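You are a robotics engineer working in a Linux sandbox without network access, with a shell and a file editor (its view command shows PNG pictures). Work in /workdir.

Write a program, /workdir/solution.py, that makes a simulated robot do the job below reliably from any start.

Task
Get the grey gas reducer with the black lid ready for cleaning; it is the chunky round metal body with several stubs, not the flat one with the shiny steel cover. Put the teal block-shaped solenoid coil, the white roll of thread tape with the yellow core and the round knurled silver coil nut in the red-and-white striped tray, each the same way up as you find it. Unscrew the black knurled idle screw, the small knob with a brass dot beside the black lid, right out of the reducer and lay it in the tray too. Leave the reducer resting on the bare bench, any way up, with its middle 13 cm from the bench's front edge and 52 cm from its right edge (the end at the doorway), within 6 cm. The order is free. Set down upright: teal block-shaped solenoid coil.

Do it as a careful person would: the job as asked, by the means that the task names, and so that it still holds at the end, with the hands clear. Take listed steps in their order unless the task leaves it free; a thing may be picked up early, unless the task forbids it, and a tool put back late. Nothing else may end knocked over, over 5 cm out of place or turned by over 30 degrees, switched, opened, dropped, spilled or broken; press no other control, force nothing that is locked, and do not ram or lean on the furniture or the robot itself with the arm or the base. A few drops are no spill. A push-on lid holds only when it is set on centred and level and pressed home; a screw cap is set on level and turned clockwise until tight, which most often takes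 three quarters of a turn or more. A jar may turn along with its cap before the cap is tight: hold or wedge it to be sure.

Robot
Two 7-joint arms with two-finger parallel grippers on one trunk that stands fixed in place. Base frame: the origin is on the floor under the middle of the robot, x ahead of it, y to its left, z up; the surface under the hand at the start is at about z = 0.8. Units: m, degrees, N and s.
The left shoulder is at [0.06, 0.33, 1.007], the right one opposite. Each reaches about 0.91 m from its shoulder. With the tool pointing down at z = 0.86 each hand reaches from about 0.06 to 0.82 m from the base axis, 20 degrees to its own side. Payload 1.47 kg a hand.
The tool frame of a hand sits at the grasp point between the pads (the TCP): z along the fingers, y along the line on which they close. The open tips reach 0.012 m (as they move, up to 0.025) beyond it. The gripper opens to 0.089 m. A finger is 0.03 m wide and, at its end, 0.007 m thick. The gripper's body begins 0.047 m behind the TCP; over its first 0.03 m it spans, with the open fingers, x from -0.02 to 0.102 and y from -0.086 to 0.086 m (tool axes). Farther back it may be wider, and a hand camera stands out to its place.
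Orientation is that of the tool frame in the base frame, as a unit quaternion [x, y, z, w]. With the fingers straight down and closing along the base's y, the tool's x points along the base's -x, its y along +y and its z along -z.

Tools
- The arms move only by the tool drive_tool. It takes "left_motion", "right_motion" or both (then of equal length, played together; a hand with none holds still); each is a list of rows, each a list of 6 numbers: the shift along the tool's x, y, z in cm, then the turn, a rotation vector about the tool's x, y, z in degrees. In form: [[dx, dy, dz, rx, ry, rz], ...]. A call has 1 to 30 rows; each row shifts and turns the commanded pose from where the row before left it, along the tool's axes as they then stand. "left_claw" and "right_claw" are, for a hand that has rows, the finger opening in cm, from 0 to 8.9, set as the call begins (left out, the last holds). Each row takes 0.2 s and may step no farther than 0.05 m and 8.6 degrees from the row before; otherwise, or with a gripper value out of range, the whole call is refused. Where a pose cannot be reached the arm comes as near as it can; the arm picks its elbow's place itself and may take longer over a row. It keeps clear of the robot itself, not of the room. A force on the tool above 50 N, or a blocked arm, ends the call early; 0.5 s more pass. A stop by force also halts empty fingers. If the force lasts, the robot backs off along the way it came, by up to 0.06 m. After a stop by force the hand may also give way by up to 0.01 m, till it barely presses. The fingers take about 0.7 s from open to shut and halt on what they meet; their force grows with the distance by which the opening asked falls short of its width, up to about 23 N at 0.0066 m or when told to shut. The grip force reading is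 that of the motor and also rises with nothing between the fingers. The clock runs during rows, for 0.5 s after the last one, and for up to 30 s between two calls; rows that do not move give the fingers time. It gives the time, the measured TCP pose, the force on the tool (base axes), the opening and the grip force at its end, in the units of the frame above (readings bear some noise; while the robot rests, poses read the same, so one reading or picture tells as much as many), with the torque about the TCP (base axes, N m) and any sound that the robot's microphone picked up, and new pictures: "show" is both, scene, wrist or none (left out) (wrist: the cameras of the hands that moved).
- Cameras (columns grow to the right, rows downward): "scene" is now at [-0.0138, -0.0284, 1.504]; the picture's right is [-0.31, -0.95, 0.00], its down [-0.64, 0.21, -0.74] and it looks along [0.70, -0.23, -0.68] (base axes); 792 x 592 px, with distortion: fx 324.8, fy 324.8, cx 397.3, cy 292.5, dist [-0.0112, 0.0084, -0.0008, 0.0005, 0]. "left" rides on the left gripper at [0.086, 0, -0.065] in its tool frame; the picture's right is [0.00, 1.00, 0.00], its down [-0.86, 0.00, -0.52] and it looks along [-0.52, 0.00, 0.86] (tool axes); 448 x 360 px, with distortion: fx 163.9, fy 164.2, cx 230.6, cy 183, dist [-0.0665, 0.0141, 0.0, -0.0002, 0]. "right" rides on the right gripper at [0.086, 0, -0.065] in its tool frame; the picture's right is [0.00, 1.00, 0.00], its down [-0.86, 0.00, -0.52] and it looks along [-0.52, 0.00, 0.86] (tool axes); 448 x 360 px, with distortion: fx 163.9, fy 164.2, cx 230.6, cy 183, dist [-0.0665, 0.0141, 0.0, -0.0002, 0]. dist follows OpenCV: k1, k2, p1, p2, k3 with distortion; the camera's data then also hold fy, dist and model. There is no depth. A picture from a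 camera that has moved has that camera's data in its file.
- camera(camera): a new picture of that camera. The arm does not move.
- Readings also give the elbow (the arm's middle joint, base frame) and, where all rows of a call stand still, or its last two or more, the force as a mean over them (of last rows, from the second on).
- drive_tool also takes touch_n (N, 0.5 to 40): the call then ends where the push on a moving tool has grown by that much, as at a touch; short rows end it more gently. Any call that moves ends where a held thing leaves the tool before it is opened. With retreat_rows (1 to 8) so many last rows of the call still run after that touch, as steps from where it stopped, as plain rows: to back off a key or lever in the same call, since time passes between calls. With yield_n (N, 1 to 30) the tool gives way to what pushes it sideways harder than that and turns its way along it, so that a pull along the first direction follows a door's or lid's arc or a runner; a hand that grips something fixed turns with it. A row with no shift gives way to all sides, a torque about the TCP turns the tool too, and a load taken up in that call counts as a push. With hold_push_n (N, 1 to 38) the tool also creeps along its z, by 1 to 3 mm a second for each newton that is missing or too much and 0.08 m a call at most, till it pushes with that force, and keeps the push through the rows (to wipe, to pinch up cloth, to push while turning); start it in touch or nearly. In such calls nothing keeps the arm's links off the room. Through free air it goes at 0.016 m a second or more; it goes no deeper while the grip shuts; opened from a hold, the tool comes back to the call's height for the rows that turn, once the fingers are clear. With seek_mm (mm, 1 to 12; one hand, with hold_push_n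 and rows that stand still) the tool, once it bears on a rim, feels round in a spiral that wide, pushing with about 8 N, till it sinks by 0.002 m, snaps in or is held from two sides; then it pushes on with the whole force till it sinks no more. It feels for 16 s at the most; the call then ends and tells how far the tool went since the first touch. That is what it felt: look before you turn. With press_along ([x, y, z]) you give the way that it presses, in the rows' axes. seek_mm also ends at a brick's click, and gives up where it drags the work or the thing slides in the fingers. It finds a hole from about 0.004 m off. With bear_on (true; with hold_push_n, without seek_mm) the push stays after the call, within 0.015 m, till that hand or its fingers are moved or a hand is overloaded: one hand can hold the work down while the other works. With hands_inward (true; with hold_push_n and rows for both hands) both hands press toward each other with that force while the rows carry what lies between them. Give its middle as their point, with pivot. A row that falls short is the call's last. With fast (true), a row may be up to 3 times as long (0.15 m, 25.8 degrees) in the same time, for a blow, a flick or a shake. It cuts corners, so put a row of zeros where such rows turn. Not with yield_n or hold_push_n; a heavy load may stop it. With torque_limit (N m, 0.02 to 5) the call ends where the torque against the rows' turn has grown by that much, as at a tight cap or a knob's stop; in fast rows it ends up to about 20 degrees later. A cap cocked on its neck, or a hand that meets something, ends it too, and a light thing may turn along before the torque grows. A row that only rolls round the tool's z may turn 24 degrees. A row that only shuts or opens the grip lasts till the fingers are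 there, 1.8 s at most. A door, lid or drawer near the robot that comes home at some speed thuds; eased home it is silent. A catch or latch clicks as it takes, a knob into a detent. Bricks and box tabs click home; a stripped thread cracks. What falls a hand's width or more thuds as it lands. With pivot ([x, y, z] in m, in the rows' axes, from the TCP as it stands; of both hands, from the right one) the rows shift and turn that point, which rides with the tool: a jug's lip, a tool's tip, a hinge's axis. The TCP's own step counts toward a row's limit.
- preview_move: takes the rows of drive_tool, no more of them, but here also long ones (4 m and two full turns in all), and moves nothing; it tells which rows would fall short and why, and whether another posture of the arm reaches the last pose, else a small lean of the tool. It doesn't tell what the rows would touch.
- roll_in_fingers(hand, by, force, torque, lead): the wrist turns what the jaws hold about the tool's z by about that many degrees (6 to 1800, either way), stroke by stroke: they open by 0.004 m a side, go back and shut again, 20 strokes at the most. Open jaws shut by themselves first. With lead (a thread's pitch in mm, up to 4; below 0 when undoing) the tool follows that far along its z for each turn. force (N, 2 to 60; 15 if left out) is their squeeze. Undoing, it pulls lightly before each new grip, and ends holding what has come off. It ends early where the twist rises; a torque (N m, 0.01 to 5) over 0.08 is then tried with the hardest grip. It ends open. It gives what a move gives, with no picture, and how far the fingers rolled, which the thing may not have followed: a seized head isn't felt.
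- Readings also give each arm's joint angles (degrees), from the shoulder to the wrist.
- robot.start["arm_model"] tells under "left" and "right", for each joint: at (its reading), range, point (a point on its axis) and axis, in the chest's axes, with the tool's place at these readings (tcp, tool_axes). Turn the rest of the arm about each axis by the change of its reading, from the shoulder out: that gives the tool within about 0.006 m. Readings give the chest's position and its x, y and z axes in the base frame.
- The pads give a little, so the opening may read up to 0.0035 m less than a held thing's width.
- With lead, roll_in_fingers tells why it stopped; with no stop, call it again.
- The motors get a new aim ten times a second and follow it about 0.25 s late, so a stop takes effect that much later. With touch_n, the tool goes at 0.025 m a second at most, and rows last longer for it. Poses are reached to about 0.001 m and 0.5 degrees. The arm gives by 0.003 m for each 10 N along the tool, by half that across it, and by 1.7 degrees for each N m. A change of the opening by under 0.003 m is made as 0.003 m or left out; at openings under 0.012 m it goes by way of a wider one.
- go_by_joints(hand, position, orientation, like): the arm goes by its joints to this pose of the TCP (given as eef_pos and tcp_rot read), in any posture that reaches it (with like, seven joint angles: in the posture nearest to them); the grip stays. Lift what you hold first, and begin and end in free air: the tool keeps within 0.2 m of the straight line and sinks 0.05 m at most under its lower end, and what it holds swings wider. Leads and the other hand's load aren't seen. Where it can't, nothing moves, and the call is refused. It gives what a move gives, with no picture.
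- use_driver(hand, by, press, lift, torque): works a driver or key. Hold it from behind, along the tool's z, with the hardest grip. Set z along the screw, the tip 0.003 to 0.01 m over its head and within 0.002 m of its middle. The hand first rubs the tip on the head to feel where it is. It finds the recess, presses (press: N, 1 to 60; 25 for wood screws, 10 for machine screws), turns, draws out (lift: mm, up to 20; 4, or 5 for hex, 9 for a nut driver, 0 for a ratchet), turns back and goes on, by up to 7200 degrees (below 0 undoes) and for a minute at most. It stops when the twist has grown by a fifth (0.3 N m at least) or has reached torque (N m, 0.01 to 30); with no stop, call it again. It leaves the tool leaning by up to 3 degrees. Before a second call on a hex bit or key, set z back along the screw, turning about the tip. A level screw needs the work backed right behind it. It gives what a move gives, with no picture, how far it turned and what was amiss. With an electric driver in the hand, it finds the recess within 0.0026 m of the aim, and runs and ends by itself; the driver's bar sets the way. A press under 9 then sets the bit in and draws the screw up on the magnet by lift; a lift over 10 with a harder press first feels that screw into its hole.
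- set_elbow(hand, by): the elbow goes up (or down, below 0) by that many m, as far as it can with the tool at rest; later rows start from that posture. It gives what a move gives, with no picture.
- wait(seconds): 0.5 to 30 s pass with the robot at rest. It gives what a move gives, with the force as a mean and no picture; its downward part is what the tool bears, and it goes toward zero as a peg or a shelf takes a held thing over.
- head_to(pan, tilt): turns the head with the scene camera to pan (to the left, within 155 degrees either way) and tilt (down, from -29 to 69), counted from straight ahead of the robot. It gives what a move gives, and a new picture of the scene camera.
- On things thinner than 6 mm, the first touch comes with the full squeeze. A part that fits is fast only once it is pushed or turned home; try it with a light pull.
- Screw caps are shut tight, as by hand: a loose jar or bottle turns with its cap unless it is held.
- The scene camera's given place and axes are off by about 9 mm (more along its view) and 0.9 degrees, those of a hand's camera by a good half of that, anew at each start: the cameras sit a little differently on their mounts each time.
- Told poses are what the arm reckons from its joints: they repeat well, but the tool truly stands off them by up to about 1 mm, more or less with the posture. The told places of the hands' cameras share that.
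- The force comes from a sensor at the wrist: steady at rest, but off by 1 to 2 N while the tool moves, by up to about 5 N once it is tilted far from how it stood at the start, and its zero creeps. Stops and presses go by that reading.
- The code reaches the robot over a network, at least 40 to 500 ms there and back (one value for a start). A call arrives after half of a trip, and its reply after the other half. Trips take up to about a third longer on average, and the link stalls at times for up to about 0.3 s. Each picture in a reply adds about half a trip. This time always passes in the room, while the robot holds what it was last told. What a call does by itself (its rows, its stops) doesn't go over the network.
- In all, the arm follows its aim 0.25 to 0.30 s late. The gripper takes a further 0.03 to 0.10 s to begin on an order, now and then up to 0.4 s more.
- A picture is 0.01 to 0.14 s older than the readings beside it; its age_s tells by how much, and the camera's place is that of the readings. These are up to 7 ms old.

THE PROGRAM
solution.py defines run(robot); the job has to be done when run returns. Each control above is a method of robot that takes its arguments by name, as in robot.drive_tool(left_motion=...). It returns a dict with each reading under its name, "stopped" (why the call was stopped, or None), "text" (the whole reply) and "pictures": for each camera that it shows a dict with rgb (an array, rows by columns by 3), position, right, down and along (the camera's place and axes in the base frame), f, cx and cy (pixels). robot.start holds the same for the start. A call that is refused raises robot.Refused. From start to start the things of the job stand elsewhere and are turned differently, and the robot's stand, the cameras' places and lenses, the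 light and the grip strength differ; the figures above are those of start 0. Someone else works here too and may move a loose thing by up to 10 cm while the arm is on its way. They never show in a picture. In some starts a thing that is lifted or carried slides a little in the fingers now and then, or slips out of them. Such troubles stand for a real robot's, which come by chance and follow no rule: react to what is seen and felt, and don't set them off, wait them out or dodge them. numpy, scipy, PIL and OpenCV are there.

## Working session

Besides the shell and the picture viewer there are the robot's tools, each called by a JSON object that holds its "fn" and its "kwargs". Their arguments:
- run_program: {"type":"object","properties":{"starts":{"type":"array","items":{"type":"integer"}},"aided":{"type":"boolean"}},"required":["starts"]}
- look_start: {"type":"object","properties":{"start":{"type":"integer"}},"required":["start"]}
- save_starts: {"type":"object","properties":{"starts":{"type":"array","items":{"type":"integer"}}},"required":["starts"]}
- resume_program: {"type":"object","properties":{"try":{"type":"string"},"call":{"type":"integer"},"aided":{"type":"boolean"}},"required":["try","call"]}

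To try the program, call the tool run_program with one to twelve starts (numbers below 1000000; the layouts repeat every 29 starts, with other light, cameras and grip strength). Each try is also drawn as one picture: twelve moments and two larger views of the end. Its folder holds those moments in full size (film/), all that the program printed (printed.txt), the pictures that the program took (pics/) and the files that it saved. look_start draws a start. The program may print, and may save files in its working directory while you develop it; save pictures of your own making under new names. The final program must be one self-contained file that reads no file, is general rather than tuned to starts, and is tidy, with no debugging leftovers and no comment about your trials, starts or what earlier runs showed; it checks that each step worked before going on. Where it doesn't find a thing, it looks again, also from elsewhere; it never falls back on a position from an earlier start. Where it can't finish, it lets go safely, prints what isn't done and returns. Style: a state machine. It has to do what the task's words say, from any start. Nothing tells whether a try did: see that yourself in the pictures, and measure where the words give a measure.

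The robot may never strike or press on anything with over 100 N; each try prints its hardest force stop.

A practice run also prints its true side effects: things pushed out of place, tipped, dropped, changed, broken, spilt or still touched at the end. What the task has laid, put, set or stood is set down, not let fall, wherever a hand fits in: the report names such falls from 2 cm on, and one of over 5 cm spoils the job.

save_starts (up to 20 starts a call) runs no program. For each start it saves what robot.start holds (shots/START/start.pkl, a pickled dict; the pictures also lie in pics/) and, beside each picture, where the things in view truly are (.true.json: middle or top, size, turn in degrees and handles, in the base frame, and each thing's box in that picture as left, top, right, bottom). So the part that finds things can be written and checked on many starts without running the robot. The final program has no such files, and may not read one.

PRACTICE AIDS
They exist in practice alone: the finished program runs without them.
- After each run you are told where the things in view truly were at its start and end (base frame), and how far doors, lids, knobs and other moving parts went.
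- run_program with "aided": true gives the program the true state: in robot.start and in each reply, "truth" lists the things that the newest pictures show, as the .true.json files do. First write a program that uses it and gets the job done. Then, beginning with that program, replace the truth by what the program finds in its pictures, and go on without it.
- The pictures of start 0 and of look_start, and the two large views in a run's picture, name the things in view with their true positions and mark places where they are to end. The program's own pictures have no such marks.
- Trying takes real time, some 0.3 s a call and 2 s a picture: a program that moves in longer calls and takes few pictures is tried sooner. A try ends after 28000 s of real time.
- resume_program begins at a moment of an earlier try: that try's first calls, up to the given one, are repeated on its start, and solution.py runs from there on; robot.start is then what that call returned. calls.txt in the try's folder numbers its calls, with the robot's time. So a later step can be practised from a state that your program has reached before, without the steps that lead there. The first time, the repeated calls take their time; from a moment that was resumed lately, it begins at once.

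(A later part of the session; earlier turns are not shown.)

{"fn": "run_program", "kwargs": {"starts": [143,149,150,152,158,207,209,221,20,134,141,147], "aided": true}}

```text
start 143: the program ran to its end; ended at 704 s after 379 calls; force stops 0; side effects: none; picture: runs/077_start143/film.png
truly, at the start (base frame, m): teal solenoid coil middle [0.595, -0.052, 0.825], turned -125.0 degrees; striped card tray top [0.41, -0.12, 0.802], turned -90.0 degrees; thread tape spool middle [0.569, 0.125, 0.813], turned 106.0 degrees; knurled coil nut middle [0.655, -0.11, 0.811], turned -90.0 degrees; black-lidded gas reducer middle [0.733, 0.032, 0.857], turned 168.0 degrees; bench front strip top [0.41, 0.23, 0.8], turned -90.0 degrees; black knurled idle screw middle [0.657, 0.019, 0.912], turned 168.0 degrees; striped card tray middle [0.41, -0.12, 0.81], turned -90.0 degrees; hex key middle [0.575, -0.181, 0.807], turned -88.0 degrees
truly, at the end (base frame, m): teal solenoid coil middle [0.414, -0.167, 0.824], turned -180.0 degrees; striped card tray top [0.409, -0.12, 0.802], turned -90.0 degrees; thread tape spool middle [0.412, -0.118, 0.812], turned 104.0 degrees; knurled coil nut middle [0.399, -0.061, 0.81], turned -91.0 degrees; black-lidded gas reducer middle [0.411, 0.12, 0.852], turned -177.0 degrees; bench front strip top [0.41, 0.23, 0.8], turned -90.0 degrees; cotton waste wad middle [0.622, 0.708, 0.82]
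truly, parts that move: pliers jaw turns from 0 (shut) to 32 (open) degrees: 0 at the start, 0 to 0 on the way, 0 at the end

start 149: the program ran to its end; ended at 686 s after 344 calls; force stops 0; side effects: none; picture: runs/077_start149/film.png
truly, at the start (base frame, m): teal solenoid coil middle [0.595, -0.052, 0.825], turned -125.0 degrees; striped card tray top [0.41, -0.12, 0.802], turned -90.0 degrees; thread tape spool middle [0.567, 0.086, 0.813], turned 172.0 degrees; knurled coil nut middle [0.655, -0.11, 0.811], turned -90.0 degrees; black-lidded gas reducer middle [0.733, 0.032, 0.857], turned 168.0 degrees; bench front strip top [0.41, 0.23, 0.8], turned -90.0 degrees; striped card tray middle [0.41, -0.12, 0.81], turned -90.0 degrees; hex key middle [0.575, -0.181, 0.807], turned -88.0 degrees; black knurled idle screw middle [0.657, 0.019, 0.912], turned 168.0 degrees; green screwdriver middle [0.612, -0.266, 0.817], turned -107.0 degrees
truly, at the end (base frame, m): teal solenoid coil middle [0.412, -0.17, 0.824], turned -180.0 degrees; striped card tray top [0.41, -0.12, 0.802], turned -90.0 degrees; thread tape spool middle [0.412, -0.119, 0.812], turned -174.0 degrees; knurled coil nut middle [0.398, -0.064, 0.81], turned -91.0 degrees; black-lidded gas reducer middle [0.414, 0.122, 0.852], turned -178.0 degrees; bench front strip top [0.41, 0.23, 0.8], turned -90.0 degrees; cotton waste wad middle [0.622, 0.708, 0.82]
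truly, parts that move: pliers jaw turns from 0 (shut) to 32 (open) degrees: 0 at the start, 0 to 0 on the way, 0 at the end

start 150: the program ran to its end; ended at 703 s after 365 calls; force stops 0; side effects: none; picture: runs/077_start150/film.png
truly, at the start (base frame, m): teal solenoid coil middle [0.595, -0.102, 0.825], turned -125.0 degrees; striped card tray top [0.41, -0.17, 0.802], turned -90.0 degrees; thread tape spool middle [0.571, 0.049, 0.813], turned -84.0 degrees; knurled coil nut middle [0.655, -0.16, 0.811], turned -90.0 degrees; black-lidded gas reducer middle [0.733, -0.018, 0.857], turned 168.0 degrees; bench front strip top [0.41, 0.18, 0.8], turned -90.0 degrees; black knurled idle screw middle [0.657, -0.031, 0.912], turned 168.0 degrees; striped card tray middle [0.41, -0.17, 0.81], turned -90.0 degrees; hex key middle [0.575, -0.231, 0.807], turned -88.0 degrees
truly, at the end (base frame, m): teal solenoid coil middle [0.413, -0.219, 0.824], turned 180.0 degrees; striped card tray top [0.41, -0.17, 0.802], turned -90.0 degrees; thread tape spool middle [0.412, -0.168, 0.812], turned -54.0 degrees; knurled coil nut middle [0.398, -0.112, 0.81], turned -91.0 degrees; black-lidded gas reducer middle [0.414, 0.072, 0.852], turned -178.0 degrees; bench front strip top [0.41, 0.18, 0.8], turned -90.0 degrees; cotton waste wad middle [0.622, 0.658, 0.82]
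truly, parts that move: pliers jaw turns from 0 (shut) to 32 (open) degrees: 0 at the start, 0 to 0 on the way, 0 at the end

start 152: the program ran to its end; ended at 698 s after 342 calls; force stops 0; side effects: none; picture: runs/077_start152/film.png
truly, at the start (base frame, m): teal solenoid coil middle [0.595, -0.052, 0.825], turned -125.0 degrees; striped card tray top [0.41, -0.12, 0.802], turned -90.0 degrees; thread tape spool middle [0.57, 0.122, 0.813], turned -63.0 degrees; knurled coil nut middle [0.655, -0.11, 0.811], turned -90.0 degrees; black-lidded gas reducer middle [0.733, 0.032, 0.857], turned 168.0 degrees; bench front strip top [0.41, 0.23, 0.8], turned -90.0 degrees; striped card tray middle [0.41, -0.12, 0.81], turned -90.0 degrees; black knurled idle screw middle [0.657, 0.019, 0.912], turned 168.0 degrees; hex key middle [0.575, -0.181, 0.807], turned -88.0 degrees; green screwdriver middle [0.612, -0.266, 0.817], turned -107.0 degrees
truly, at the end (base frame, m): teal solenoid coil middle [0.413, -0.169, 0.824], turned -180.0 degrees; striped card tray top [0.41, -0.12, 0.802], turned -90.0 degrees; thread tape spool middle [0.413, -0.12, 0.812], turned -59.0 degrees; knurled coil nut middle [0.4, -0.062, 0.81], turned -89.0 degrees; black-lidded gas reducer middle [0.413, 0.123, 0.852], turned -177.0 degrees; bench front strip top [0.41, 0.23, 0.8], turned -90.0 degrees; cotton waste wad middle [0.622, 0.708, 0.82]
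truly, parts that move: pliers jaw turns from 0 (shut) to 32 (open) degrees: 0 at the start, 0 to 0 on the way, 0 at the end

start 158: the program ran to its end; ended at 693 s after 360 calls; force stops 0; side effects: none; picture: runs/077_start158/film.png
truly, at the start (base frame, m): teal solenoid coil middle [0.645, -0.052, 0.825], turned -125.0 degrees; striped card tray top [0.46, -0.12, 0.802], turned -90.0 degrees; thread tape spool middle [0.625, 0.119, 0.813], turned -147.0 degrees; knurled coil nut middle [0.705, -0.11, 0.811], turned -90.0 degrees; black-lidded gas reducer middle [0.783, 0.032, 0.857], turned 168.0 degrees; bench front strip top [0.46, 0.23, 0.8], turned -90.0 degrees; striped card tray middle [0.46, -0.12, 0.81], turned -90.0 degrees
truly, at the end (base frame, m): teal solenoid coil middle [0.462, -0.167, 0.824], turned 179.0 degrees; striped card tray top [0.46, -0.12, 0.802], turned -90.0 degrees; thread tape spool middle [0.463, -0.12, 0.812], turned -121.0 degrees; knurled coil nut middle [0.447, -0.063, 0.81], turned -90.0 degrees; black-lidded gas reducer middle [0.46, 0.119, 0.852], turned -177.0 degrees; bench front strip top [0.46, 0.23, 0.8], turned -90.0 degrees; cotton waste wad middle [0.672, 0.708, 0.82]
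truly, parts that move: pliers jaw turns from 0 (shut) to 32 (open) degrees: 0 at the start, 0 to 0 on the way, 0 at the end

start 207: the program ran to its end; ended at 828 s after 423 calls; force stops 0; side effects: coil nut tipped; picture: runs/077_start207/film.png
truly, at the start (base frame, m): teal solenoid coil middle [0.595, -0.052, 0.825], turned -125.0 degrees; striped card tray top [0.41, -0.12, 0.802], turned -90.0 degrees; thread tape spool middle [0.567, 0.086, 0.813], turned 172.0 degrees; knurled coil nut middle [0.655, -0.11, 0.811], turned -90.0 degrees; black-lidded gas reducer middle [0.733, 0.032, 0.857], turned 168.0 degrees; bench front strip top [0.41, 0.23, 0.8], turned -90.0 degrees; striped card tray middle [0.41, -0.12, 0.81], turned -90.0 degrees; black knurled idle screw middle [0.657, 0.019, 0.912], turned 168.0 degrees; hex key middle [0.575, -0.181, 0.807], turned -88.0 degrees
truly, at the end (base frame, m): teal solenoid coil middle [0.41, -0.17, 0.824], turned 180.0 degrees; striped card tray top [0.41, -0.12, 0.802], turned -90.0 degrees; thread tape spool middle [0.411, -0.119, 0.812], turned 176.0 degrees; knurled coil nut middle [0.491, -0.066, 0.81], turned 7.0 degrees; black-lidded gas reducer middle [0.41, 0.121, 0.852], turned -177.0 degrees; bench front strip top [0.41, 0.23, 0.8], turned -90.0 degrees; cotton waste wad middle [0.622, 0.708, 0.82]
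truly, parts that move: pliers jaw turns from 0 (shut) to 32 (open) degrees: 0 at the start, 0 to 0 on the way, 0 at the end
Not done: the coil nut is not in the tray, the right way up.

start 209: the program ran to its end; ended at 738 s after 397 calls; force stops 0; side effects: none; picture: runs/077_start209/film.png
truly, at the start (base frame, m): teal solenoid coil middle [0.545, -0.102, 0.825], turned -125.0 degrees; striped card tray top [0.36, -0.17, 0.802], turned -90.0 degrees; thread tape spool middle [0.524, 0.076, 0.813], turned 95.0 degrees; knurled coil nut middle [0.605, -0.16, 0.811], turned -90.0 degrees; black-lidded gas reducer middle [0.683, -0.018, 0.857], turned 168.0 degrees; bench front strip top [0.36, 0.18, 0.8], turned -90.0 degrees; striped card tray middle [0.36, -0.17, 0.81], turned -90.0 degrees; hex key middle [0.525, -0.231, 0.807], turned -88.0 degrees; black knurled idle screw middle [0.607, -0.031, 0.912], turned 168.0 degrees; green screwdriver middle [0.562, -0.316, 0.817], turned -107.0 degrees; 19 mm spanner middle [0.655, -0.288, 0.809], turned -87.0 degrees
truly, at the end (base frame, m): teal solenoid coil middle [0.362, -0.219, 0.824], turned -89.0 degrees; striped card tray top [0.36, -0.17, 0.802], turned -90.0 degrees; thread tape spool middle [0.363, -0.168, 0.812], turned 97.0 degrees; knurled coil nut middle [0.35, -0.111, 0.81], turned -92.0 degrees; black-lidded gas reducer middle [0.401, 0.061, 0.852], turned 168.0 degrees; bench front strip top [0.36, 0.18, 0.8], turned -90.0 degrees; cotton waste wad middle [0.572, 0.658, 0.82]; probe rod middle [0.734, 0.675, 0.806], slid to -0.0 (shut -0.085, open 0.0); blue jar lid middle [0.705, -0.412, 0.813], turned -90.0 degrees
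truly, parts that move: probe rod slides from -85 (shut) to 0 (open) mm: -0 at the start, -0 to -0 on the way, -0 at the end; pliers jaw turns from 0 (shut) to 32 (open) degrees: 0 at the start, 0 to 0 on the way, 0 at the end

start 221: the program ran to its end; ended at 711 s after 362 calls; force stops 0; side effects: none; picture: runs/077_start221/film.png
truly, at the start (base frame, m): teal solenoid coil middle [0.545, -0.052, 0.825], turned -125.0 degrees; striped card tray top [0.36, -0.12, 0.802], turned -90.0 degrees; thread tape spool middle [0.529, 0.044, 0.813], turned -4.0 degrees; knurled coil nut middle [0.605, -0.11, 0.811], turned -90.0 degrees; black-lidded gas reducer middle [0.683, 0.032, 0.857], turned 168.0 degrees; bench front strip top [0.36, 0.23, 0.8], turned -90.0 degrees; black knurled idle screw middle [0.607, 0.019, 0.912], turned 168.0 degrees; striped card tray middle [0.36, -0.12, 0.81], turned -90.0 degrees; hex key middle [0.525, -0.181, 0.807], turned -88.0 degrees; green screwdriver middle [0.562, -0.266, 0.817], turned -107.0 degrees
truly, at the end (base frame, m): teal solenoid coil middle [0.363, -0.167, 0.824], turned -92.0 degrees; striped card tray top [0.36, -0.12, 0.802], turned -90.0 degrees; thread tape spool middle [0.364, -0.119, 0.812], turned -2.0 degrees; knurled coil nut middle [0.35, -0.063, 0.81], turned -103.0 degrees; black-lidded gas reducer middle [0.361, 0.119, 0.852], turned -177.0 degrees; bench front strip top [0.36, 0.23, 0.8], turned -90.0 degrees; cotton waste wad middle [0.572, 0.708, 0.82]; floral cloth middle [0.668, 0.378, 0.804], its own corners [[0.484, 0.584, 0.801], [0.499, 0.17, 0.801], [0.843, 0.17, 0.801], [0.827, 0.594, 0.801]], 84% lying open; probe rod middle [0.734, 0.725, 0.806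], slid to -0.0 (shut -0.085, open 0.0)
truly, parts that move: probe rod slides from -85 (shut) to 0 (open) mm: -0 at the start, -0 to -0 on the way, -0 at the end; pliers jaw turns from 0 (shut) to 32 (open) degrees: 0 at the start, 0 to 0 on the way, 0 at the end

start 20: the program ran to its end; ended at 751 s after 381 calls; force stops 0; side effects: none; picture: runs/077_start20/film.png
truly, at the start (base frame, m): teal solenoid coil middle [0.595, -0.002, 0.825], turned -125.0 degrees; striped card tray top [0.41, -0.07, 0.802], turned -90.0 degrees; thread tape spool middle [0.579, 0.087, 0.813], turned 108.0 degrees; knurled coil nut middle [0.655, -0.06, 0.811], turned -90.0 degrees; black-lidded gas reducer middle [0.733, 0.083, 0.857], turned 168.0 degrees; bench front strip top [0.41, 0.28, 0.8], turned -90.0 degrees; striped card tray middle [0.41, -0.07, 0.81], turned -90.0 degrees; black knurled idle screw middle [0.657, 0.07, 0.912], turned 168.0 degrees; hex key middle [0.575, -0.131, 0.807], turned -88.0 degrees
truly, at the end (base frame, m): teal solenoid coil middle [0.412, -0.114, 0.824], turned -180.0 degrees; striped card tray top [0.41, -0.07, 0.802], turned -90.0 degrees; thread tape spool middle [0.411, -0.068, 0.812], turned 107.0 degrees; knurled coil nut middle [0.398, -0.013, 0.81], turned -104.0 degrees; black-lidded gas reducer middle [0.42, 0.167, 0.852], turned 175.0 degrees; bench front strip top [0.41, 0.28, 0.8], turned -90.0 degrees; cotton waste wad middle [0.622, 0.758, 0.82]; floral cloth middle [0.718, 0.428, 0.804], its own corners [[0.534, 0.634, 0.801], [0.549, 0.22, 0.801], [0.893, 0.22, 0.801], [0.877, 0.644, 0.801]], 84% lying open
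truly, parts that move: pliers jaw turns from 0 (shut) to 32 (open) degrees: 0 at the start, 0 to 0 on the way, 0 at the end

start 134: the program ran to its end; ended at 767 s after 377 calls; force stops 0; side effects: none; picture: runs/077_start134/film.png
truly, at the start (base frame, m): teal solenoid coil middle [0.545, -0.052, 0.825], turned -125.0 degrees; striped card tray top [0.36, -0.12, 0.802], turned -90.0 degrees; thread tape spool middle [0.529, 0.044, 0.813], turned -4.0 degrees; knurled coil nut middle [0.605, -0.11, 0.811], turned -90.0 degrees; black-lidded gas reducer middle [0.683, 0.032, 0.857], turned 168.0 degrees; bench front strip top [0.36, 0.23, 0.8], turned -90.0 degrees; striped card tray middle [0.36, -0.12, 0.81], turned -90.0 degrees; hex key middle [0.525, -0.181, 0.807], turned -88.0 degrees; black knurled idle screw middle [0.607, 0.019, 0.912], turned 168.0 degrees; green screwdriver middle [0.562, -0.266, 0.817], turned -107.0 degrees; 19 mm spanner middle [0.655, -0.238, 0.809], turned -87.0 degrees
truly, at the end (base frame, m): teal solenoid coil middle [0.363, -0.168, 0.824], turned -180.0 degrees; striped card tray top [0.36, -0.12, 0.802], turned -90.0 degrees; thread tape spool middle [0.362, -0.119, 0.812], turned -61.0 degrees; knurled coil nut middle [0.349, -0.063, 0.81], turned -90.0 degrees; black-lidded gas reducer middle [0.36, 0.122, 0.852], turned -177.0 degrees; bench front strip top [0.36, 0.23, 0.8], turned -90.0 degrees; cotton waste wad middle [0.572, 0.708, 0.82]; floral cloth middle [0.668, 0.378, 0.804], its own corners [[0.484, 0.584, 0.801], [0.499, 0.17, 0.801], [0.843, 0.17, 0.801], [0.827, 0.594, 0.801]], 84% lying open; probe rod middle [0.734, 0.725, 0.806], slid to -0.0 (shut -0.085, open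 0.0)
truly, parts that move: probe rod slides from -85 (shut) to 0 (open) mm: -0 at the start, -0 to -0 on the way, -0 at the end; pliers jaw turns from 0 (shut) to 32 (open) degrees: 0 at the start, 0 to 0 on the way, 0 at the end

start 141: the program ran to its end; ended at 669 s after 345 calls; force stops 0; side effects: none; picture: runs/077_start141/film.png
truly, at the start (base frame, m): teal solenoid coil middle [0.595, -0.002, 0.825], turned -125.0 degrees; striped card tray top [0.41, -0.07, 0.802], turned -90.0 degrees; thread tape spool middle [0.571, 0.171, 0.813], turned 116.0 degrees; knurled coil nut middle [0.655, -0.06, 0.811], turned -90.0 degrees; black-lidded gas reducer middle [0.733, 0.082, 0.857], turned 168.0 degrees; bench front strip top [0.41, 0.28, 0.8], turned -90.0 degrees; striped card tray middle [0.41, -0.07, 0.81], turned -90.0 degrees; hex key middle [0.575, -0.131, 0.807], turned -88.0 degrees; black knurled idle screw middle [0.657, 0.069, 0.912], turned 168.0 degrees; green screwdriver middle [0.612, -0.216, 0.817], turned -107.0 degrees
truly, at the end (base frame, m): teal solenoid coil middle [0.414, -0.114, 0.824], turned -180.0 degrees; striped card tray top [0.41, -0.07, 0.802], turned -90.0 degrees; thread tape spool middle [0.414, -0.068, 0.812], turned -123.0 degrees; knurled coil nut middle [0.399, -0.011, 0.81], turned -88.0 degrees; black-lidded gas reducer middle [0.421, 0.164, 0.852], turned 176.0 degrees; bench front strip top [0.41, 0.28, 0.8], turned -90.0 degrees; cotton waste wad middle [0.622, 0.758, 0.82]; floral cloth middle [0.718, 0.428, 0.804], its own corners [[0.534, 0.634, 0.801], [0.549, 0.22, 0.801], [0.893, 0.22, 0.801], [0.877, 0.644, 0.801]], 84% lying open
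truly, parts that move: pliers jaw turns from 0 (shut) to 32 (open) degrees: 0 at the start, 0 to 0 on the way, 0 at the end

start 147: the program ran to its end; ended at 705 s after 363 calls; force stops 0; side effects: none; picture: runs/077_start147/film.png
truly, at the start (base frame, m): teal solenoid coil middle [0.595, -0.052, 0.825], turned -125.0 degrees; striped card tray top [0.41, -0.12, 0.802], turned -90.0 degrees; thread tape spool middle [0.572, 0.027, 0.813], turned 75.0 degrees; knurled coil nut middle [0.655, -0.11, 0.811], turned -90.0 degrees; black-lidded gas reducer middle [0.733, 0.032, 0.857], turned 168.0 degrees; bench front strip top [0.41, 0.23, 0.8], turned -90.0 degrees; striped card tray middle [0.41, -0.12, 0.81], turned -90.0 degrees; hex key middle [0.575, -0.181, 0.807], turned -88.0 degrees; black knurled idle screw middle [0.657, 0.019, 0.912], turned 168.0 degrees; green screwdriver middle [0.612, -0.266, 0.817], turned -107.0 degrees
truly, at the end (base frame, m): teal solenoid coil middle [0.413, -0.163, 0.824], turned 179.0 degrees; striped card tray top [0.41, -0.12, 0.802], turned -90.0 degrees; thread tape spool middle [0.412, -0.115, 0.812], turned 89.0 degrees; knurled coil nut middle [0.398, -0.061, 0.81], turned -91.0 degrees; black-lidded gas reducer middle [0.411, 0.125, 0.852], turned -177.0 degrees; bench front strip top [0.41, 0.23, 0.8], turned -90.0 degrees; cotton waste wad middle [0.622, 0.708, 0.82]
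truly, parts that move: pliers jaw turns from 0 (shut) to 32 (open) degrees: 0 at the start, 0 to 0 on the way, 0 at the end
```

```bash
cd /workdir && cp old/final_065.py solution.py; for d in runs/077_*; do echo "== $d"; grep -E "CARRY|feet|SETBACK|recover|   ~ (nut|coil)" $d/log.txt | cut -c1-220 | grep -v "CARRY screw" | head -24; done
```

```text
== runs/077_start134
 108.2 CARRY tape
 108.2    feet [ 7 15 22 30 30 30 30 30 30 30 30 30 30 30 30 30 30 30 30 30]
 133.1 CARRY coil
 133.1    feet [ 7 14 20 22 22 22 22 22 22 22 22 22 22 22 34 34 34 34 34 34 34 34 34 34]
 139.6    ~ coil [0.545, -0.053, 0.825] -126.0 0 -> [0.361, -0.168, 0.859] 180.0 0
 143.5    ~ coil [0.361, -0.168, 0.859] 180.0 0 -> [0.363, -0.168, 0.824] -180.0 0
 160.8    ~ nut [0.605, -0.11, 0.811] -90.0 0 -> [0.605, -0.111, 0.812] -75.0 1
 160.8 CARRY nut
 160.8    feet [ 6 13 15 15 15 15 15 15 15 15 15 15 27 27 27 27 27 27 27]
 166.2    ~ nut [0.605, -0.111, 0.812] -75.0 1 -> [0.348, -0.063, 0.839] -90.0 1
 169.7    ~ nut [0.348, -0.064, 0.839] -90.0 1 -> [0.349, -0.063, 0.81] -90.0 1
 598.7    feet [117 117 109 101  93  85  77  69  61  53  45  37  33  33  33  33  33  33  33  33  33  33]
 633.9 CARRY reducer
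 633.9    feet [ 4  7 11 15 15 15 15 15 15 15 15 15 15 15 15 15 15 15 15 15 15 15 15 15 15 15 15 15 15 15 15 15 15]
 641.1 SETBACK the reducer has slipped out
 641.1    recover [0.6345 0.0336 0.9148] 0.0624 [ 3.3 -3.4 -0.9] None
 683.6 CARRY reducer
 683.6    feet [ 3  7 11 15 15 15 15 15 15 15 15 15 15 15 15 15 15 15 15 15 15 15 15 15 15 15 15 15 15 15]
== runs/077_start141
  65.2 CARRY tape
  65.2    feet [ 8 15 23 30 30 30 30 30 30 30 30 30 30 30 30 30 30 30 30 30 30 30 30 30 30 30 30 30 30 30 30 30 30 30 30 30]
 100.2 CARRY coil
 100.2    feet [ 7 14 21 22 22 22 22 22 22 22 22 22 22 22 34 34 34 34 34 34 34 34 34 34]
 106.5    ~ coil [0.596, -0.001, 0.825] -125.0 0 -> [0.413, -0.115, 0.857] -179.0 0
 110.2    ~ coil [0.413, -0.115, 0.857] -179.0 0 -> [0.414, -0.114, 0.824] -180.0 0
 125.2 CARRY nut
 125.2    feet [ 6 13 15 15 15 15 15 15 15 15 15 15 27 27 27 27 27 27 27]
 130.6    ~ nut [0.656, -0.06, 0.812] -89.0 0 -> [0.399, -0.012, 0.841] -88.0 0
 134.0    ~ nut [0.399, -0.012, 0.841] -88.0 0 -> [0.4, -0.011, 0.81] -88.0 0
 540.9    feet [116 116 108 100  92  84  76  68  60  52  45  37  33  33  33  33  33  33  33  33  33  33]
 574.5 CARRY reducer
 574.5    feet [ 4  7 11 15 15 15 15 15 15 15 15 15 15 15 15 15 15 15 15 15 15 15 15 15 15 15 15 15 15 15 15 15 15]
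== runs/077_start143
  63.3 CARRY tape
  63.3    feet [ 8 15 23 30 30 30 30 30 30 30 30 30 30 30 30 30 30 30 30 30]
  88.5 CARRY coil
  88.5    feet [ 7 14 21 22 22 22 22 22 22 22 22 22 22 22 34 34 34 34 34 34 34 34 34 34]
  93.2    ~ coil [0.595, -0.052, 0.825] -125.0 0 -> [0.522, -0.093, 0.822] -145.0 7
  93.2 SETBACK stopped in row 17 (right hand): the held thing left the tool; the commanded pose is now the measured one
  93.2    recover [ 0.4952 -0.1211  0.8879] 0.0261 [-0.1  0.  -0.1] stopped in row 17 (right hand): the held thing left the tool; the commanded pose is now the measured one
 130.0 CARRY coil
 130.0    feet [ 5 12 20 22 22 22 34 34 34 34 34 34 34 34]
 133.4    ~ coil [0.521, -0.093, 0.823] -146.0 4 -> [0.491, -0.122, 0.82] -165.0 0
 133.4 SETBACK stopped in row 11 (right hand): the held thing left the tool; the commanded pose is now the measured one
 133.4    recover [ 0.4624 -0.1497  0.8827] 0.0257 [-0.1 -0.3  0.1] stopped in row 11 (right hand): the held thing left the tool; the commanded pose is now the measured one
 164.3 CARRY coil
 164.3    feet [ 3 11 18 26 34 34 34 34 34 34 34]
 168.0    ~ coil [0.492, -0.122, 0.82] -165.0 1 -> [0.413, -0.169, 0.857] -180.0 2
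 171.4    ~ coil [0.413, -0.169, 0.857] -180.0 2 -> [0.414, -0.168, 0.825] -180.0 2
 189.2    ~ nut [0.655, -0.11, 0.811] -90.0 0 -> [0.654, -0.109, 0.812] -76.0 0
 189.2 CARRY nut
 189.2    feet [ 7 13 15 15 15 15 15 15 15 15 15 15 27 27 27 27 27 27 27]
 194.3    ~ nut [0.654, -0.109, 0.812] -76.0 0 -> [0.398, -0.062, 0.838] -91.0 0
 197.3    ~ nut [0.398, -0.062, 0.838] -91.0 0 -> [0.399, -0.061, 0.81] -91.0 0
 585.7    feet [117 117 109 101  93  85  77  69  61  53  45  37  33  33  33  33  33  33  33  33  33  33]
 617.7 CARRY reducer
 617.7    feet [ 4  7 11 15 15 15 15 15 15 15 15 15 15 15 15 15 15 15 15 15 15 15 15 15 15 15 15 15 15 15 15 15 15]
== runs/077_start147
  73.4 CARRY tape
  73.4    feet [ 7 15 22 30 30 30 30 30 30 30 30 30 30 30 30 30]
 103.0 CARRY coil
 103.0    feet [ 7 13 20 22 22 22 22 22 22 22 22 22 22 22 34 34 34 34 34 34 34 34 34 34]
 109.3    ~ coil [0.596, -0.052, 0.825] -126.0 0 -> [0.412, -0.163, 0.859] -180.0 0
 113.2    ~ coil [0.412, -0.163, 0.859] -180.0 0 -> [0.413, -0.163, 0.824] 180.0 0
 129.6 CARRY nut
 129.6    feet [ 5 12 15 15 15 15 15 15 15 15 15 15 27 27 27 27 27 27 27]
 134.9    ~ nut [0.654, -0.11, 0.812] -89.0 0 -> [0.398, -0.062, 0.84] -104.0 0
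 138.3    ~ nut [0.398, -0.062, 0.84] -104.0 0 -> [0.398, -0.061, 0.811] -92.0 1
 547.8    feet [118 118 110 102  94  85  77  69  61  53  45  37  33  33  33  33  33  33  33  33  33  33]
 577.9 SETBACK the fingers did not get round the reducer
 577.9    recover [0.7183 0.005  0.9051] 0.0889 [ 0.5 -0.2  0.1] stopped in row 19 (right hand): the force on the tool changed by as much as was asked; the commanded pose now lies on the row's line, as far along as the t
 616.2 CARRY reducer
 616.2    feet [ 5 10 15 15 15 15 15 15 15 15 15 15 15 15 15 15 15 15 15 15 15 15 15 15 15 15 15 15 15 15 15 15]
== runs/077_start149
  72.9 CARRY tape
  72.9    feet [ 8 15 23 30 30 30 30 30 30 30 30 30 30 30 30 30 30 30]
 103.3 CARRY coil
 103.3    feet [ 8 14 21 22 22 22 22 22 22 22 22 22 22 22 34 34 34 34 34 34 34 34 34 34]
 109.7    ~ coil [0.595, -0.052, 0.825] -125.0 0 -> [0.411, -0.17, 0.858] -180.0 0
 113.4    ~ coil [0.411, -0.17, 0.858] -180.0 0 -> [0.412, -0.17, 0.824] -180.0 0
 129.3    ~ nut [0.655, -0.11, 0.811] -90.0 0 -> [0.654, -0.111, 0.812] -77.0 1
 129.3 CARRY nut
 129.3    feet [ 7 13 15 15 15 15 15 15 15 15 15 15 27 27 27 27 27 27 27]
 134.6    ~ nut [0.654, -0.111, 0.812] -77.0 1 -> [0.398, -0.065, 0.838] -92.0 0
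 138.1    ~ nut [0.398, -0.065, 0.838] -92.0 0 -> [0.398, -0.064, 0.81] -91.0 1
 561.2    feet [117 117 109 101  93  85  77  69  61  53  45  37  33  33  33  33  33  33  33  33  33  33]
 595.1 CARRY reducer
 595.1    feet [ 4  7 11 15 15 15 15 15 15 15 15 15 15 15 15 15 15 15 15 15 15 15 15 15 15 15 15 15 15 15 15 15 15]
== runs/077_start150
  70.4 CARRY tape
  70.4    feet [ 8 15 23 30 30 30 30 30 30 30 30 30 30 30 30 30 30 30 30]
 100.4 CARRY coil
 100.4    feet [ 7 14 20 22 22 22 22 22 22 22 22 22 22 22 34 34 34 34 34 34 34 34 34 34]
 106.7    ~ coil [0.595, -0.102, 0.825] -125.0 0 -> [0.412, -0.221, 0.858] -180.0 0
 110.5    ~ coil [0.412, -0.221, 0.858] -180.0 0 -> [0.413, -0.219, 0.824] 180.0 0
 125.0    ~ nut [0.655, -0.16, 0.811] -90.0 0 -> [0.654, -0.159, 0.812] -76.0 2
 125.0 CARRY nut
 125.0    feet [ 6 13 15 15 15 15 15 15 15 15 15 15 27 27 27 27 27 27 27]
 130.2    ~ nut [0.654, -0.159, 0.812] -76.0 2 -> [0.397, -0.112, 0.84] -91.0 2
 133.5    ~ nut [0.397, -0.112, 0.839] -91.0 2 -> [0.398, -0.112, 0.811] -91.0 2
 536.8    feet [117 117 109 101  93  85  77  69  61  53  45  37  33  33  33  33  33  33  33  33  33  33]
 569.9 CARRY reducer
 569.9    feet [ 3  7 11 15 15 15 15 15 15 15 15 15 15 15 15 15 15 15 15 15 15 15 15 15 15 15 15 15 15 15 15 15 15]
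 577.0 SETBACK the reducer has slipped out
 577.0    recover [ 0.6835 -0.0138  0.9139] 0.062 [ 4.9 -4.6  1.6] None
 618.2 CARRY reducer
 618.2    feet [ 3  7 11 15 15 15 15 15 15 15 15 15 15 15 15 15 15 15 15 15 15 15 15 15 15 15 15 15 15 15]
== runs/077_start152
  69.3 CARRY tape
  69.3    feet [ 8 15 23 30 30 30 30 30 30 30 30 30 30 30 30 30 30 30 30 30]
  97.4 CARRY coil
  97.4    feet [ 7 14 21 22 22 22 22 22 22 22 22 22 22 22 34 34 34 34 34 34 34 34 34 34]
 104.0    ~ coil [0.596, -0.052, 0.825] -126.0 0 -> [0.414, -0.169, 0.857] -179.0 0
 108.0    ~ coil [0.414, -0.17, 0.857] -179.0 0 -> [0.413, -0.169, 0.824] -179.0 0
 126.0    ~ nut [0.655, -0.11, 0.811] -90.0 0 -> [0.656, -0.109, 0.812] -74.0 2
 126.0 CARRY nut
 126.0    feet [ 6 13 15 15 15 15 15 15 15 15 15 15 27 27 27 27 27 27 27]
 131.5    ~ nut [0.656, -0.109, 0.812] -74.0 2 -> [0.4, -0.064, 0.84] -89.0 2
 135.2    ~ nut [0.4, -0.064, 0.839] -89.0 2 -> [0.4, -0.062, 0.811] -89.0 2
 567.9    feet [117 117 109 101  93  85  77  69  61  53  45  37  33  33  33  33  33  33  33  33  33  33]
 604.1 CARRY reducer
 604.1    feet [ 4  7 11 15 15 15 15 15 15 15 15 15 15 15 15 15 15 15 15 15 15 15 15 15 15 15 15 15 15 15 15 15 15]
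== runs/077_start158
  65.0 CARRY tape
  65.0    feet [ 9 16 23 30 30 30 30 30 30 30 30 30 30 30 30 30 30 30 30 30 30 30 30 30 30 30 30 30 30 30 30 30 30 30 30 30 30 30 30 30]
  69.4 SETBACK stopped in row 16 (right hand): the held thing left the tool; the commanded pose is now the measured one
  69.4    recover [0.5771 0.0465 0.8641] 0.0446 [ 0.1 -0.7 -0.1] stopped in row 16 (right hand): the held thing left the tool; the commanded pose is now the measured one
 106.3 CARRY tape
 106.3    feet [ 7 15 22 30 30 30 30 30 30 30 30 30 30 30 30 30]
 130.5 CARRY coil
 130.5    feet [ 7 14 20 22 22 22 22 22 22 22 22 22 22 22 34 34 34 34 34 34 34 34 34 34]
 136.7    ~ coil [0.645, -0.052, 0.825] -126.0 0 -> [0.462, -0.166, 0.859] 180.0 0
 140.2    ~ coil [0.462, -0.167, 0.858] 180.0 0 -> [0.462, -0.167, 0.825] -180.0 3
 155.0 CARRY nut
 155.0    feet [ 7 14 15 15 15 15 15 15 15 15 15 15 27 27 27 27 27 27 27]
 160.2    ~ nut [0.704, -0.11, 0.812] -89.0 0 -> [0.447, -0.063, 0.837] -90.0 0
 163.4    ~ nut [0.447, -0.062, 0.837] -90.0 0 -> [0.447, -0.063, 0.81] -90.0 0
 573.4    feet [118 118 109 101  93  85  77  69  61  53  45  37  33  33  33  33  33  33  33  33  33  33]
 606.7 CARRY reducer
 606.7    feet [ 3  7 11 15 15 15 15 15 15 15 15 15 15 15 15 15 15 15 15 15 15 15 15 15 15 15 15 15 15 15 15 15 15]
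== runs/077_start20
  68.7 CARRY tape
  68.7    feet [ 8 15 23 30 30 30 30 30 30 30 30 30 30 30 30 30 30]
  87.9    ~ coil [0.595, -0.002, 0.825] -125.0 0 -> [0.648, 0.032, 0.825] -95.0 0
 134.9 SETBACK the fingers met something on their way down to the coil
 134.9    recover [0.6352 0.0243 0.8664] 0.068 [ 0.2 -0.8  0.2] stopped in row 8 (right hand): the force on the tool changed by as much as was asked; the commanded pose now lies on the row's line, as far along as the too
 184.3 CARRY coil
 184.3    feet [ 7 13 20 27 34 34 34 34 34 22 22 22 22 22 22 22 22 22 22 22 22 22 22 22 22 22 22 22 22 22 22 22 22 22 22 22 22 22 22 34]
 196.8    ~ coil [0.65, 0.033, 0.825] -96.0 0 -> [0.493, 0.103, 0.849] -161.0 8
 199.4    ~ coil [0.493, 0.103, 0.849] -161.0 8 -> [0.431, 0.136, 0.859] 173.0 0
 203.1    ~ coil [0.431, 0.136, 0.859] 173.0 0 -> [0.431, 0.135, 0.82] 173.0 0
 225.7 CARRY coil
 225.7    feet [ 3 11 18 22 22 22 22 22 34 34 34 34 34 34 34 34 34 34 34]
 230.9    ~ coil [0.431, 0.135, 0.82] 173.0 0 -> [0.41, -0.114, 0.858] -180.0 0
 234.4    ~ coil [0.41, -0.115, 0.857] -180.0 0 -> [0.412, -0.114, 0.824] -180.0 0
 251.4 CARRY nut
 251.4    feet [ 6 13 15 15 15 15 15 15 15 15 15 15 27 27 27 27 27 27 27]
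 256.5    ~ nut [0.655, -0.06, 0.812] -89.0 0 -> [0.397, -0.013, 0.84] -104.0 0
 259.8    ~ nut [0.397, -0.013, 0.84] -104.0 0 -> [0.398, -0.013, 0.81] -104.0 0
 643.8    feet [118 118 110 102  94  87  79  71  64  56  48  40  33  33  33  33  33  33  33  33  33  33  33]
 675.5 CARRY reducer
 675.5    feet [ 4  8 11 15 15 15 15 15 15 15 15 15 15 15 15 15 15 15 15 15 15 15 15 15 15 15 15 15 15 15 15 15 15]
== runs/077_start207
 102.0 CARRY tape
 102.0    feet [ 8 15 23 30 30 30 30 30 30 30 30 30 30 30 30 30 30]
 131.6 CARRY coil
 131.6    feet [ 7 14 21 22 22 22 22 22 22 22 22 22 22 22 34 34 34 34 34 34 34 34 34 34]
 137.9    ~ coil [0.595, -0.054, 0.825] -126.0 0 -> [0.412, -0.17, 0.858] 180.0 0
 141.5    ~ coil [0.412, -0.17, 0.858] 180.0 0 -> [0.41, -0.17, 0.824] 180.0 0
 156.8    ~ nut [0.655, -0.11, 0.811] -90.0 0 -> [0.655, -0.11, 0.812] -73.0 0
 156.8 CARRY nut
 156.8    feet [ 7 13 15 15 15 15 15 15 15 15 15 15 27 27 27 27 27 27 27]
 160.1    ~ nut [0.655, -0.11, 0.812] -73.0 0 -> [0.608, -0.101, 0.811] -76.0 0
 160.1 SETBACK stopped in row 10 (right hand): the held thing left the tool; the commanded pose is now the measured one
 160.1    recover [ 0.5756 -0.0963  0.8473] 0.0103 [-0.1 -0.2 -0.5] stopped in row 10 (right hand): the held thing left the tool; the commanded pose is now the measured one
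 192.1    ~ nut [0.608, -0.101, 0.811] -76.0 0 -> [0.611, -0.102, 0.812] -59.0 0
 192.1 CARRY nut
 192.1    feet [ 7 13 15 15 15 15 15 15 15 27 27 27 27 27 27 27]
 195.9    ~ nut [0.611, -0.102, 0.812] -59.0 0 -> [0.491, -0.066, 0.81] 7.0 90
 195.9 SETBACK stopped in row 13 (right hand): the held thing left the tool; the commanded pose is now the measured one
 195.9    recover [ 0.4601 -0.0787  0.8581] 0.0099 [ 0.2 -0.2  0.1] stopped in row 13 (right hand): the held thing left the tool; the commanded pose is now the measured one
 653.7    feet [118 118 110 102  93  85  77  69  61  53  45  37  33  33  33  33  33  33  33  33  33  33]
 712.5 CARRY reducer
 712.5    feet [ 4  8 11 15 15 15 15 15 15 15 15 15 15 15 15 15 15 15 15 15 15 15 15 15 15 15 15 15 15 15 15 15 15]
== runs/077_start209
  61.6 CARRY tape
  61.6    feet [ 8 16 23 30 30 30 30 30 30 30 30 30 30 30 30 30 30 30 30 30]
  79.8    ~ coil [0.545, -0.102, 0.825] -125.0 0 -> [0.594, -0.105, 0.825] -128.0 0
  80.9    ~ coil [0.594, -0.105, 0.825] -128.0 0 -> [0.603, -0.105, 0.825] -126.0 0
 108.7 SETBACK the fingers met something on their way down to the coil
 108.7    recover [ 0.6233 -0.1195  0.8715] 0.0557 [ 0.1 -0.4  0.2] stopped in row 8 (right hand): the force on the tool changed by as much as was asked; the commanded pose now lies on the row's line, as far along as the
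 149.9 CARRY coil
 149.9    feet [ 7 14 20 22 22 22 22 22 22 22 22 22 22 22 34 34 34 34 34 34]
 155.4    ~ coil [0.603, -0.105, 0.826] -126.0 0 -> [0.361, -0.22, 0.859] -90.0 2
 158.8    ~ coil [0.361, -0.22, 0.859] -90.0 2 -> [0.361, -0.219, 0.824] -90.0 2
 177.8 CARRY nut
 177.8    feet [ 6 13 15 15 15 15 15 15 15 15 15 15 27 27 27 27 27 27 27]
 182.9    ~ nut [0.605, -0.16, 0.812] -89.0 0 -> [0.349, -0.111, 0.839] -105.0 0
 186.0    ~ nut [0.349, -0.111, 0.839] -105.0 0 -> [0.35, -0.111, 0.811] -92.0 1
 562.4    feet [117 117 109 101  93  85  77  69  61  53  45  37  33  33  33  33  33  33  33  33  33  33]
 593.5 CARRY reducer
 593.5    feet [ 4  7 11 15 15 15 15 15 15 15 15 15 15 15 15 15 15 15 15 15 15 15 15 15 15 15 15 15 15 15 15 15 15]
 607.8 SETBACK the reducer has slipped out
 607.8    recover [0.4233 0.0418 0.9068] 0.0679 [ 1.  -4.4  0.1] None
 661.5 CARRY reducer
 661.5    feet [-1  3  7 11 15 15 15 15 15 15 15 15 15 15 15]
 670.4 SETBACK the reducer has slipped out
 670.4    recover [0.3892 0.0534 0.9099] 0.0679 [ 3.2 -3.2 -0.2] None
== runs/077_start221
  71.3 CARRY tape
  71.3    feet [ 8 16 23 30 30 30 30 30 30 30 30 30 30 30 30 30 30]
 101.2 CARRY coil
 101.2    feet [ 7 14 21 22 22 22 22 22 22 22 22 22 22 22 34 34 34 34 34 34 34 34 34 34]
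 106.7    ~ coil [0.545, -0.052, 0.825] -125.0 0 -> [0.449, -0.108, 0.818] 28.0 90
 106.7 SETBACK stopped in row 20 (right hand): the held thing left the tool; the commanded pose is now the measured one
 106.7    recover [ 0.4076 -0.1463  0.887 ] 0.0257 [ 0.4 -0.9 -1.1] stopped in row 20 (right hand): the held thing left the tool; the commanded pose is now the measured one
 147.2    ~ coil [0.449, -0.108, 0.818] 28.0 90 -> [0.45, -0.109, 0.818] -60.0 90
 147.2 CARRY coil
 147.2    feet [ 3 11 19 26 34 34 34 34 34 34 34 34 34 34 34 34 34 34 34 34 34 34 34 34 34 34 34 34 34 34 34 34 34 34 34 34 34 34 34 34]
 154.9    ~ coil [0.45, -0.109, 0.818] -60.0 90 -> [0.387, -0.152, 0.869] -93.0 27
 157.6    ~ coil [0.387, -0.152, 0.869] -93.0 27 -> [0.363, -0.169, 0.858] -90.0 6
 161.2    ~ coil [0.363, -0.169, 0.858] -90.0 6 -> [0.363, -0.168, 0.826] -90.0 6
 163.0    ~ coil [0.363, -0.168, 0.826] -90.0 6 -> [0.363, -0.167, 0.824] -92.0 0
 182.1 CARRY nut
 182.1    feet [ 6 13 15 15 15 15 15 15 15 15 15 27 27 27 27 27 27 27]
 187.1    ~ nut [0.605, -0.11, 0.812] -89.0 0 -> [0.35, -0.064, 0.839] -104.0 1
 190.5    ~ nut [0.35, -0.064, 0.839] -104.0 1 -> [0.35, -0.063, 0.81] -103.0 0
 594.2    feet [118 118 109 101  93  85  77  69  61  53  45  37  33  33  33  33  33  33  33  33  33  33]
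 628.7 CARRY reducer
 628.7    feet [ 4  8 11 15 15 15 15 15 15 15 15 15 15 15 15 15 15 15 15 15 15 15 15 15 15 15 15 15 15 15 15 15 15]
```

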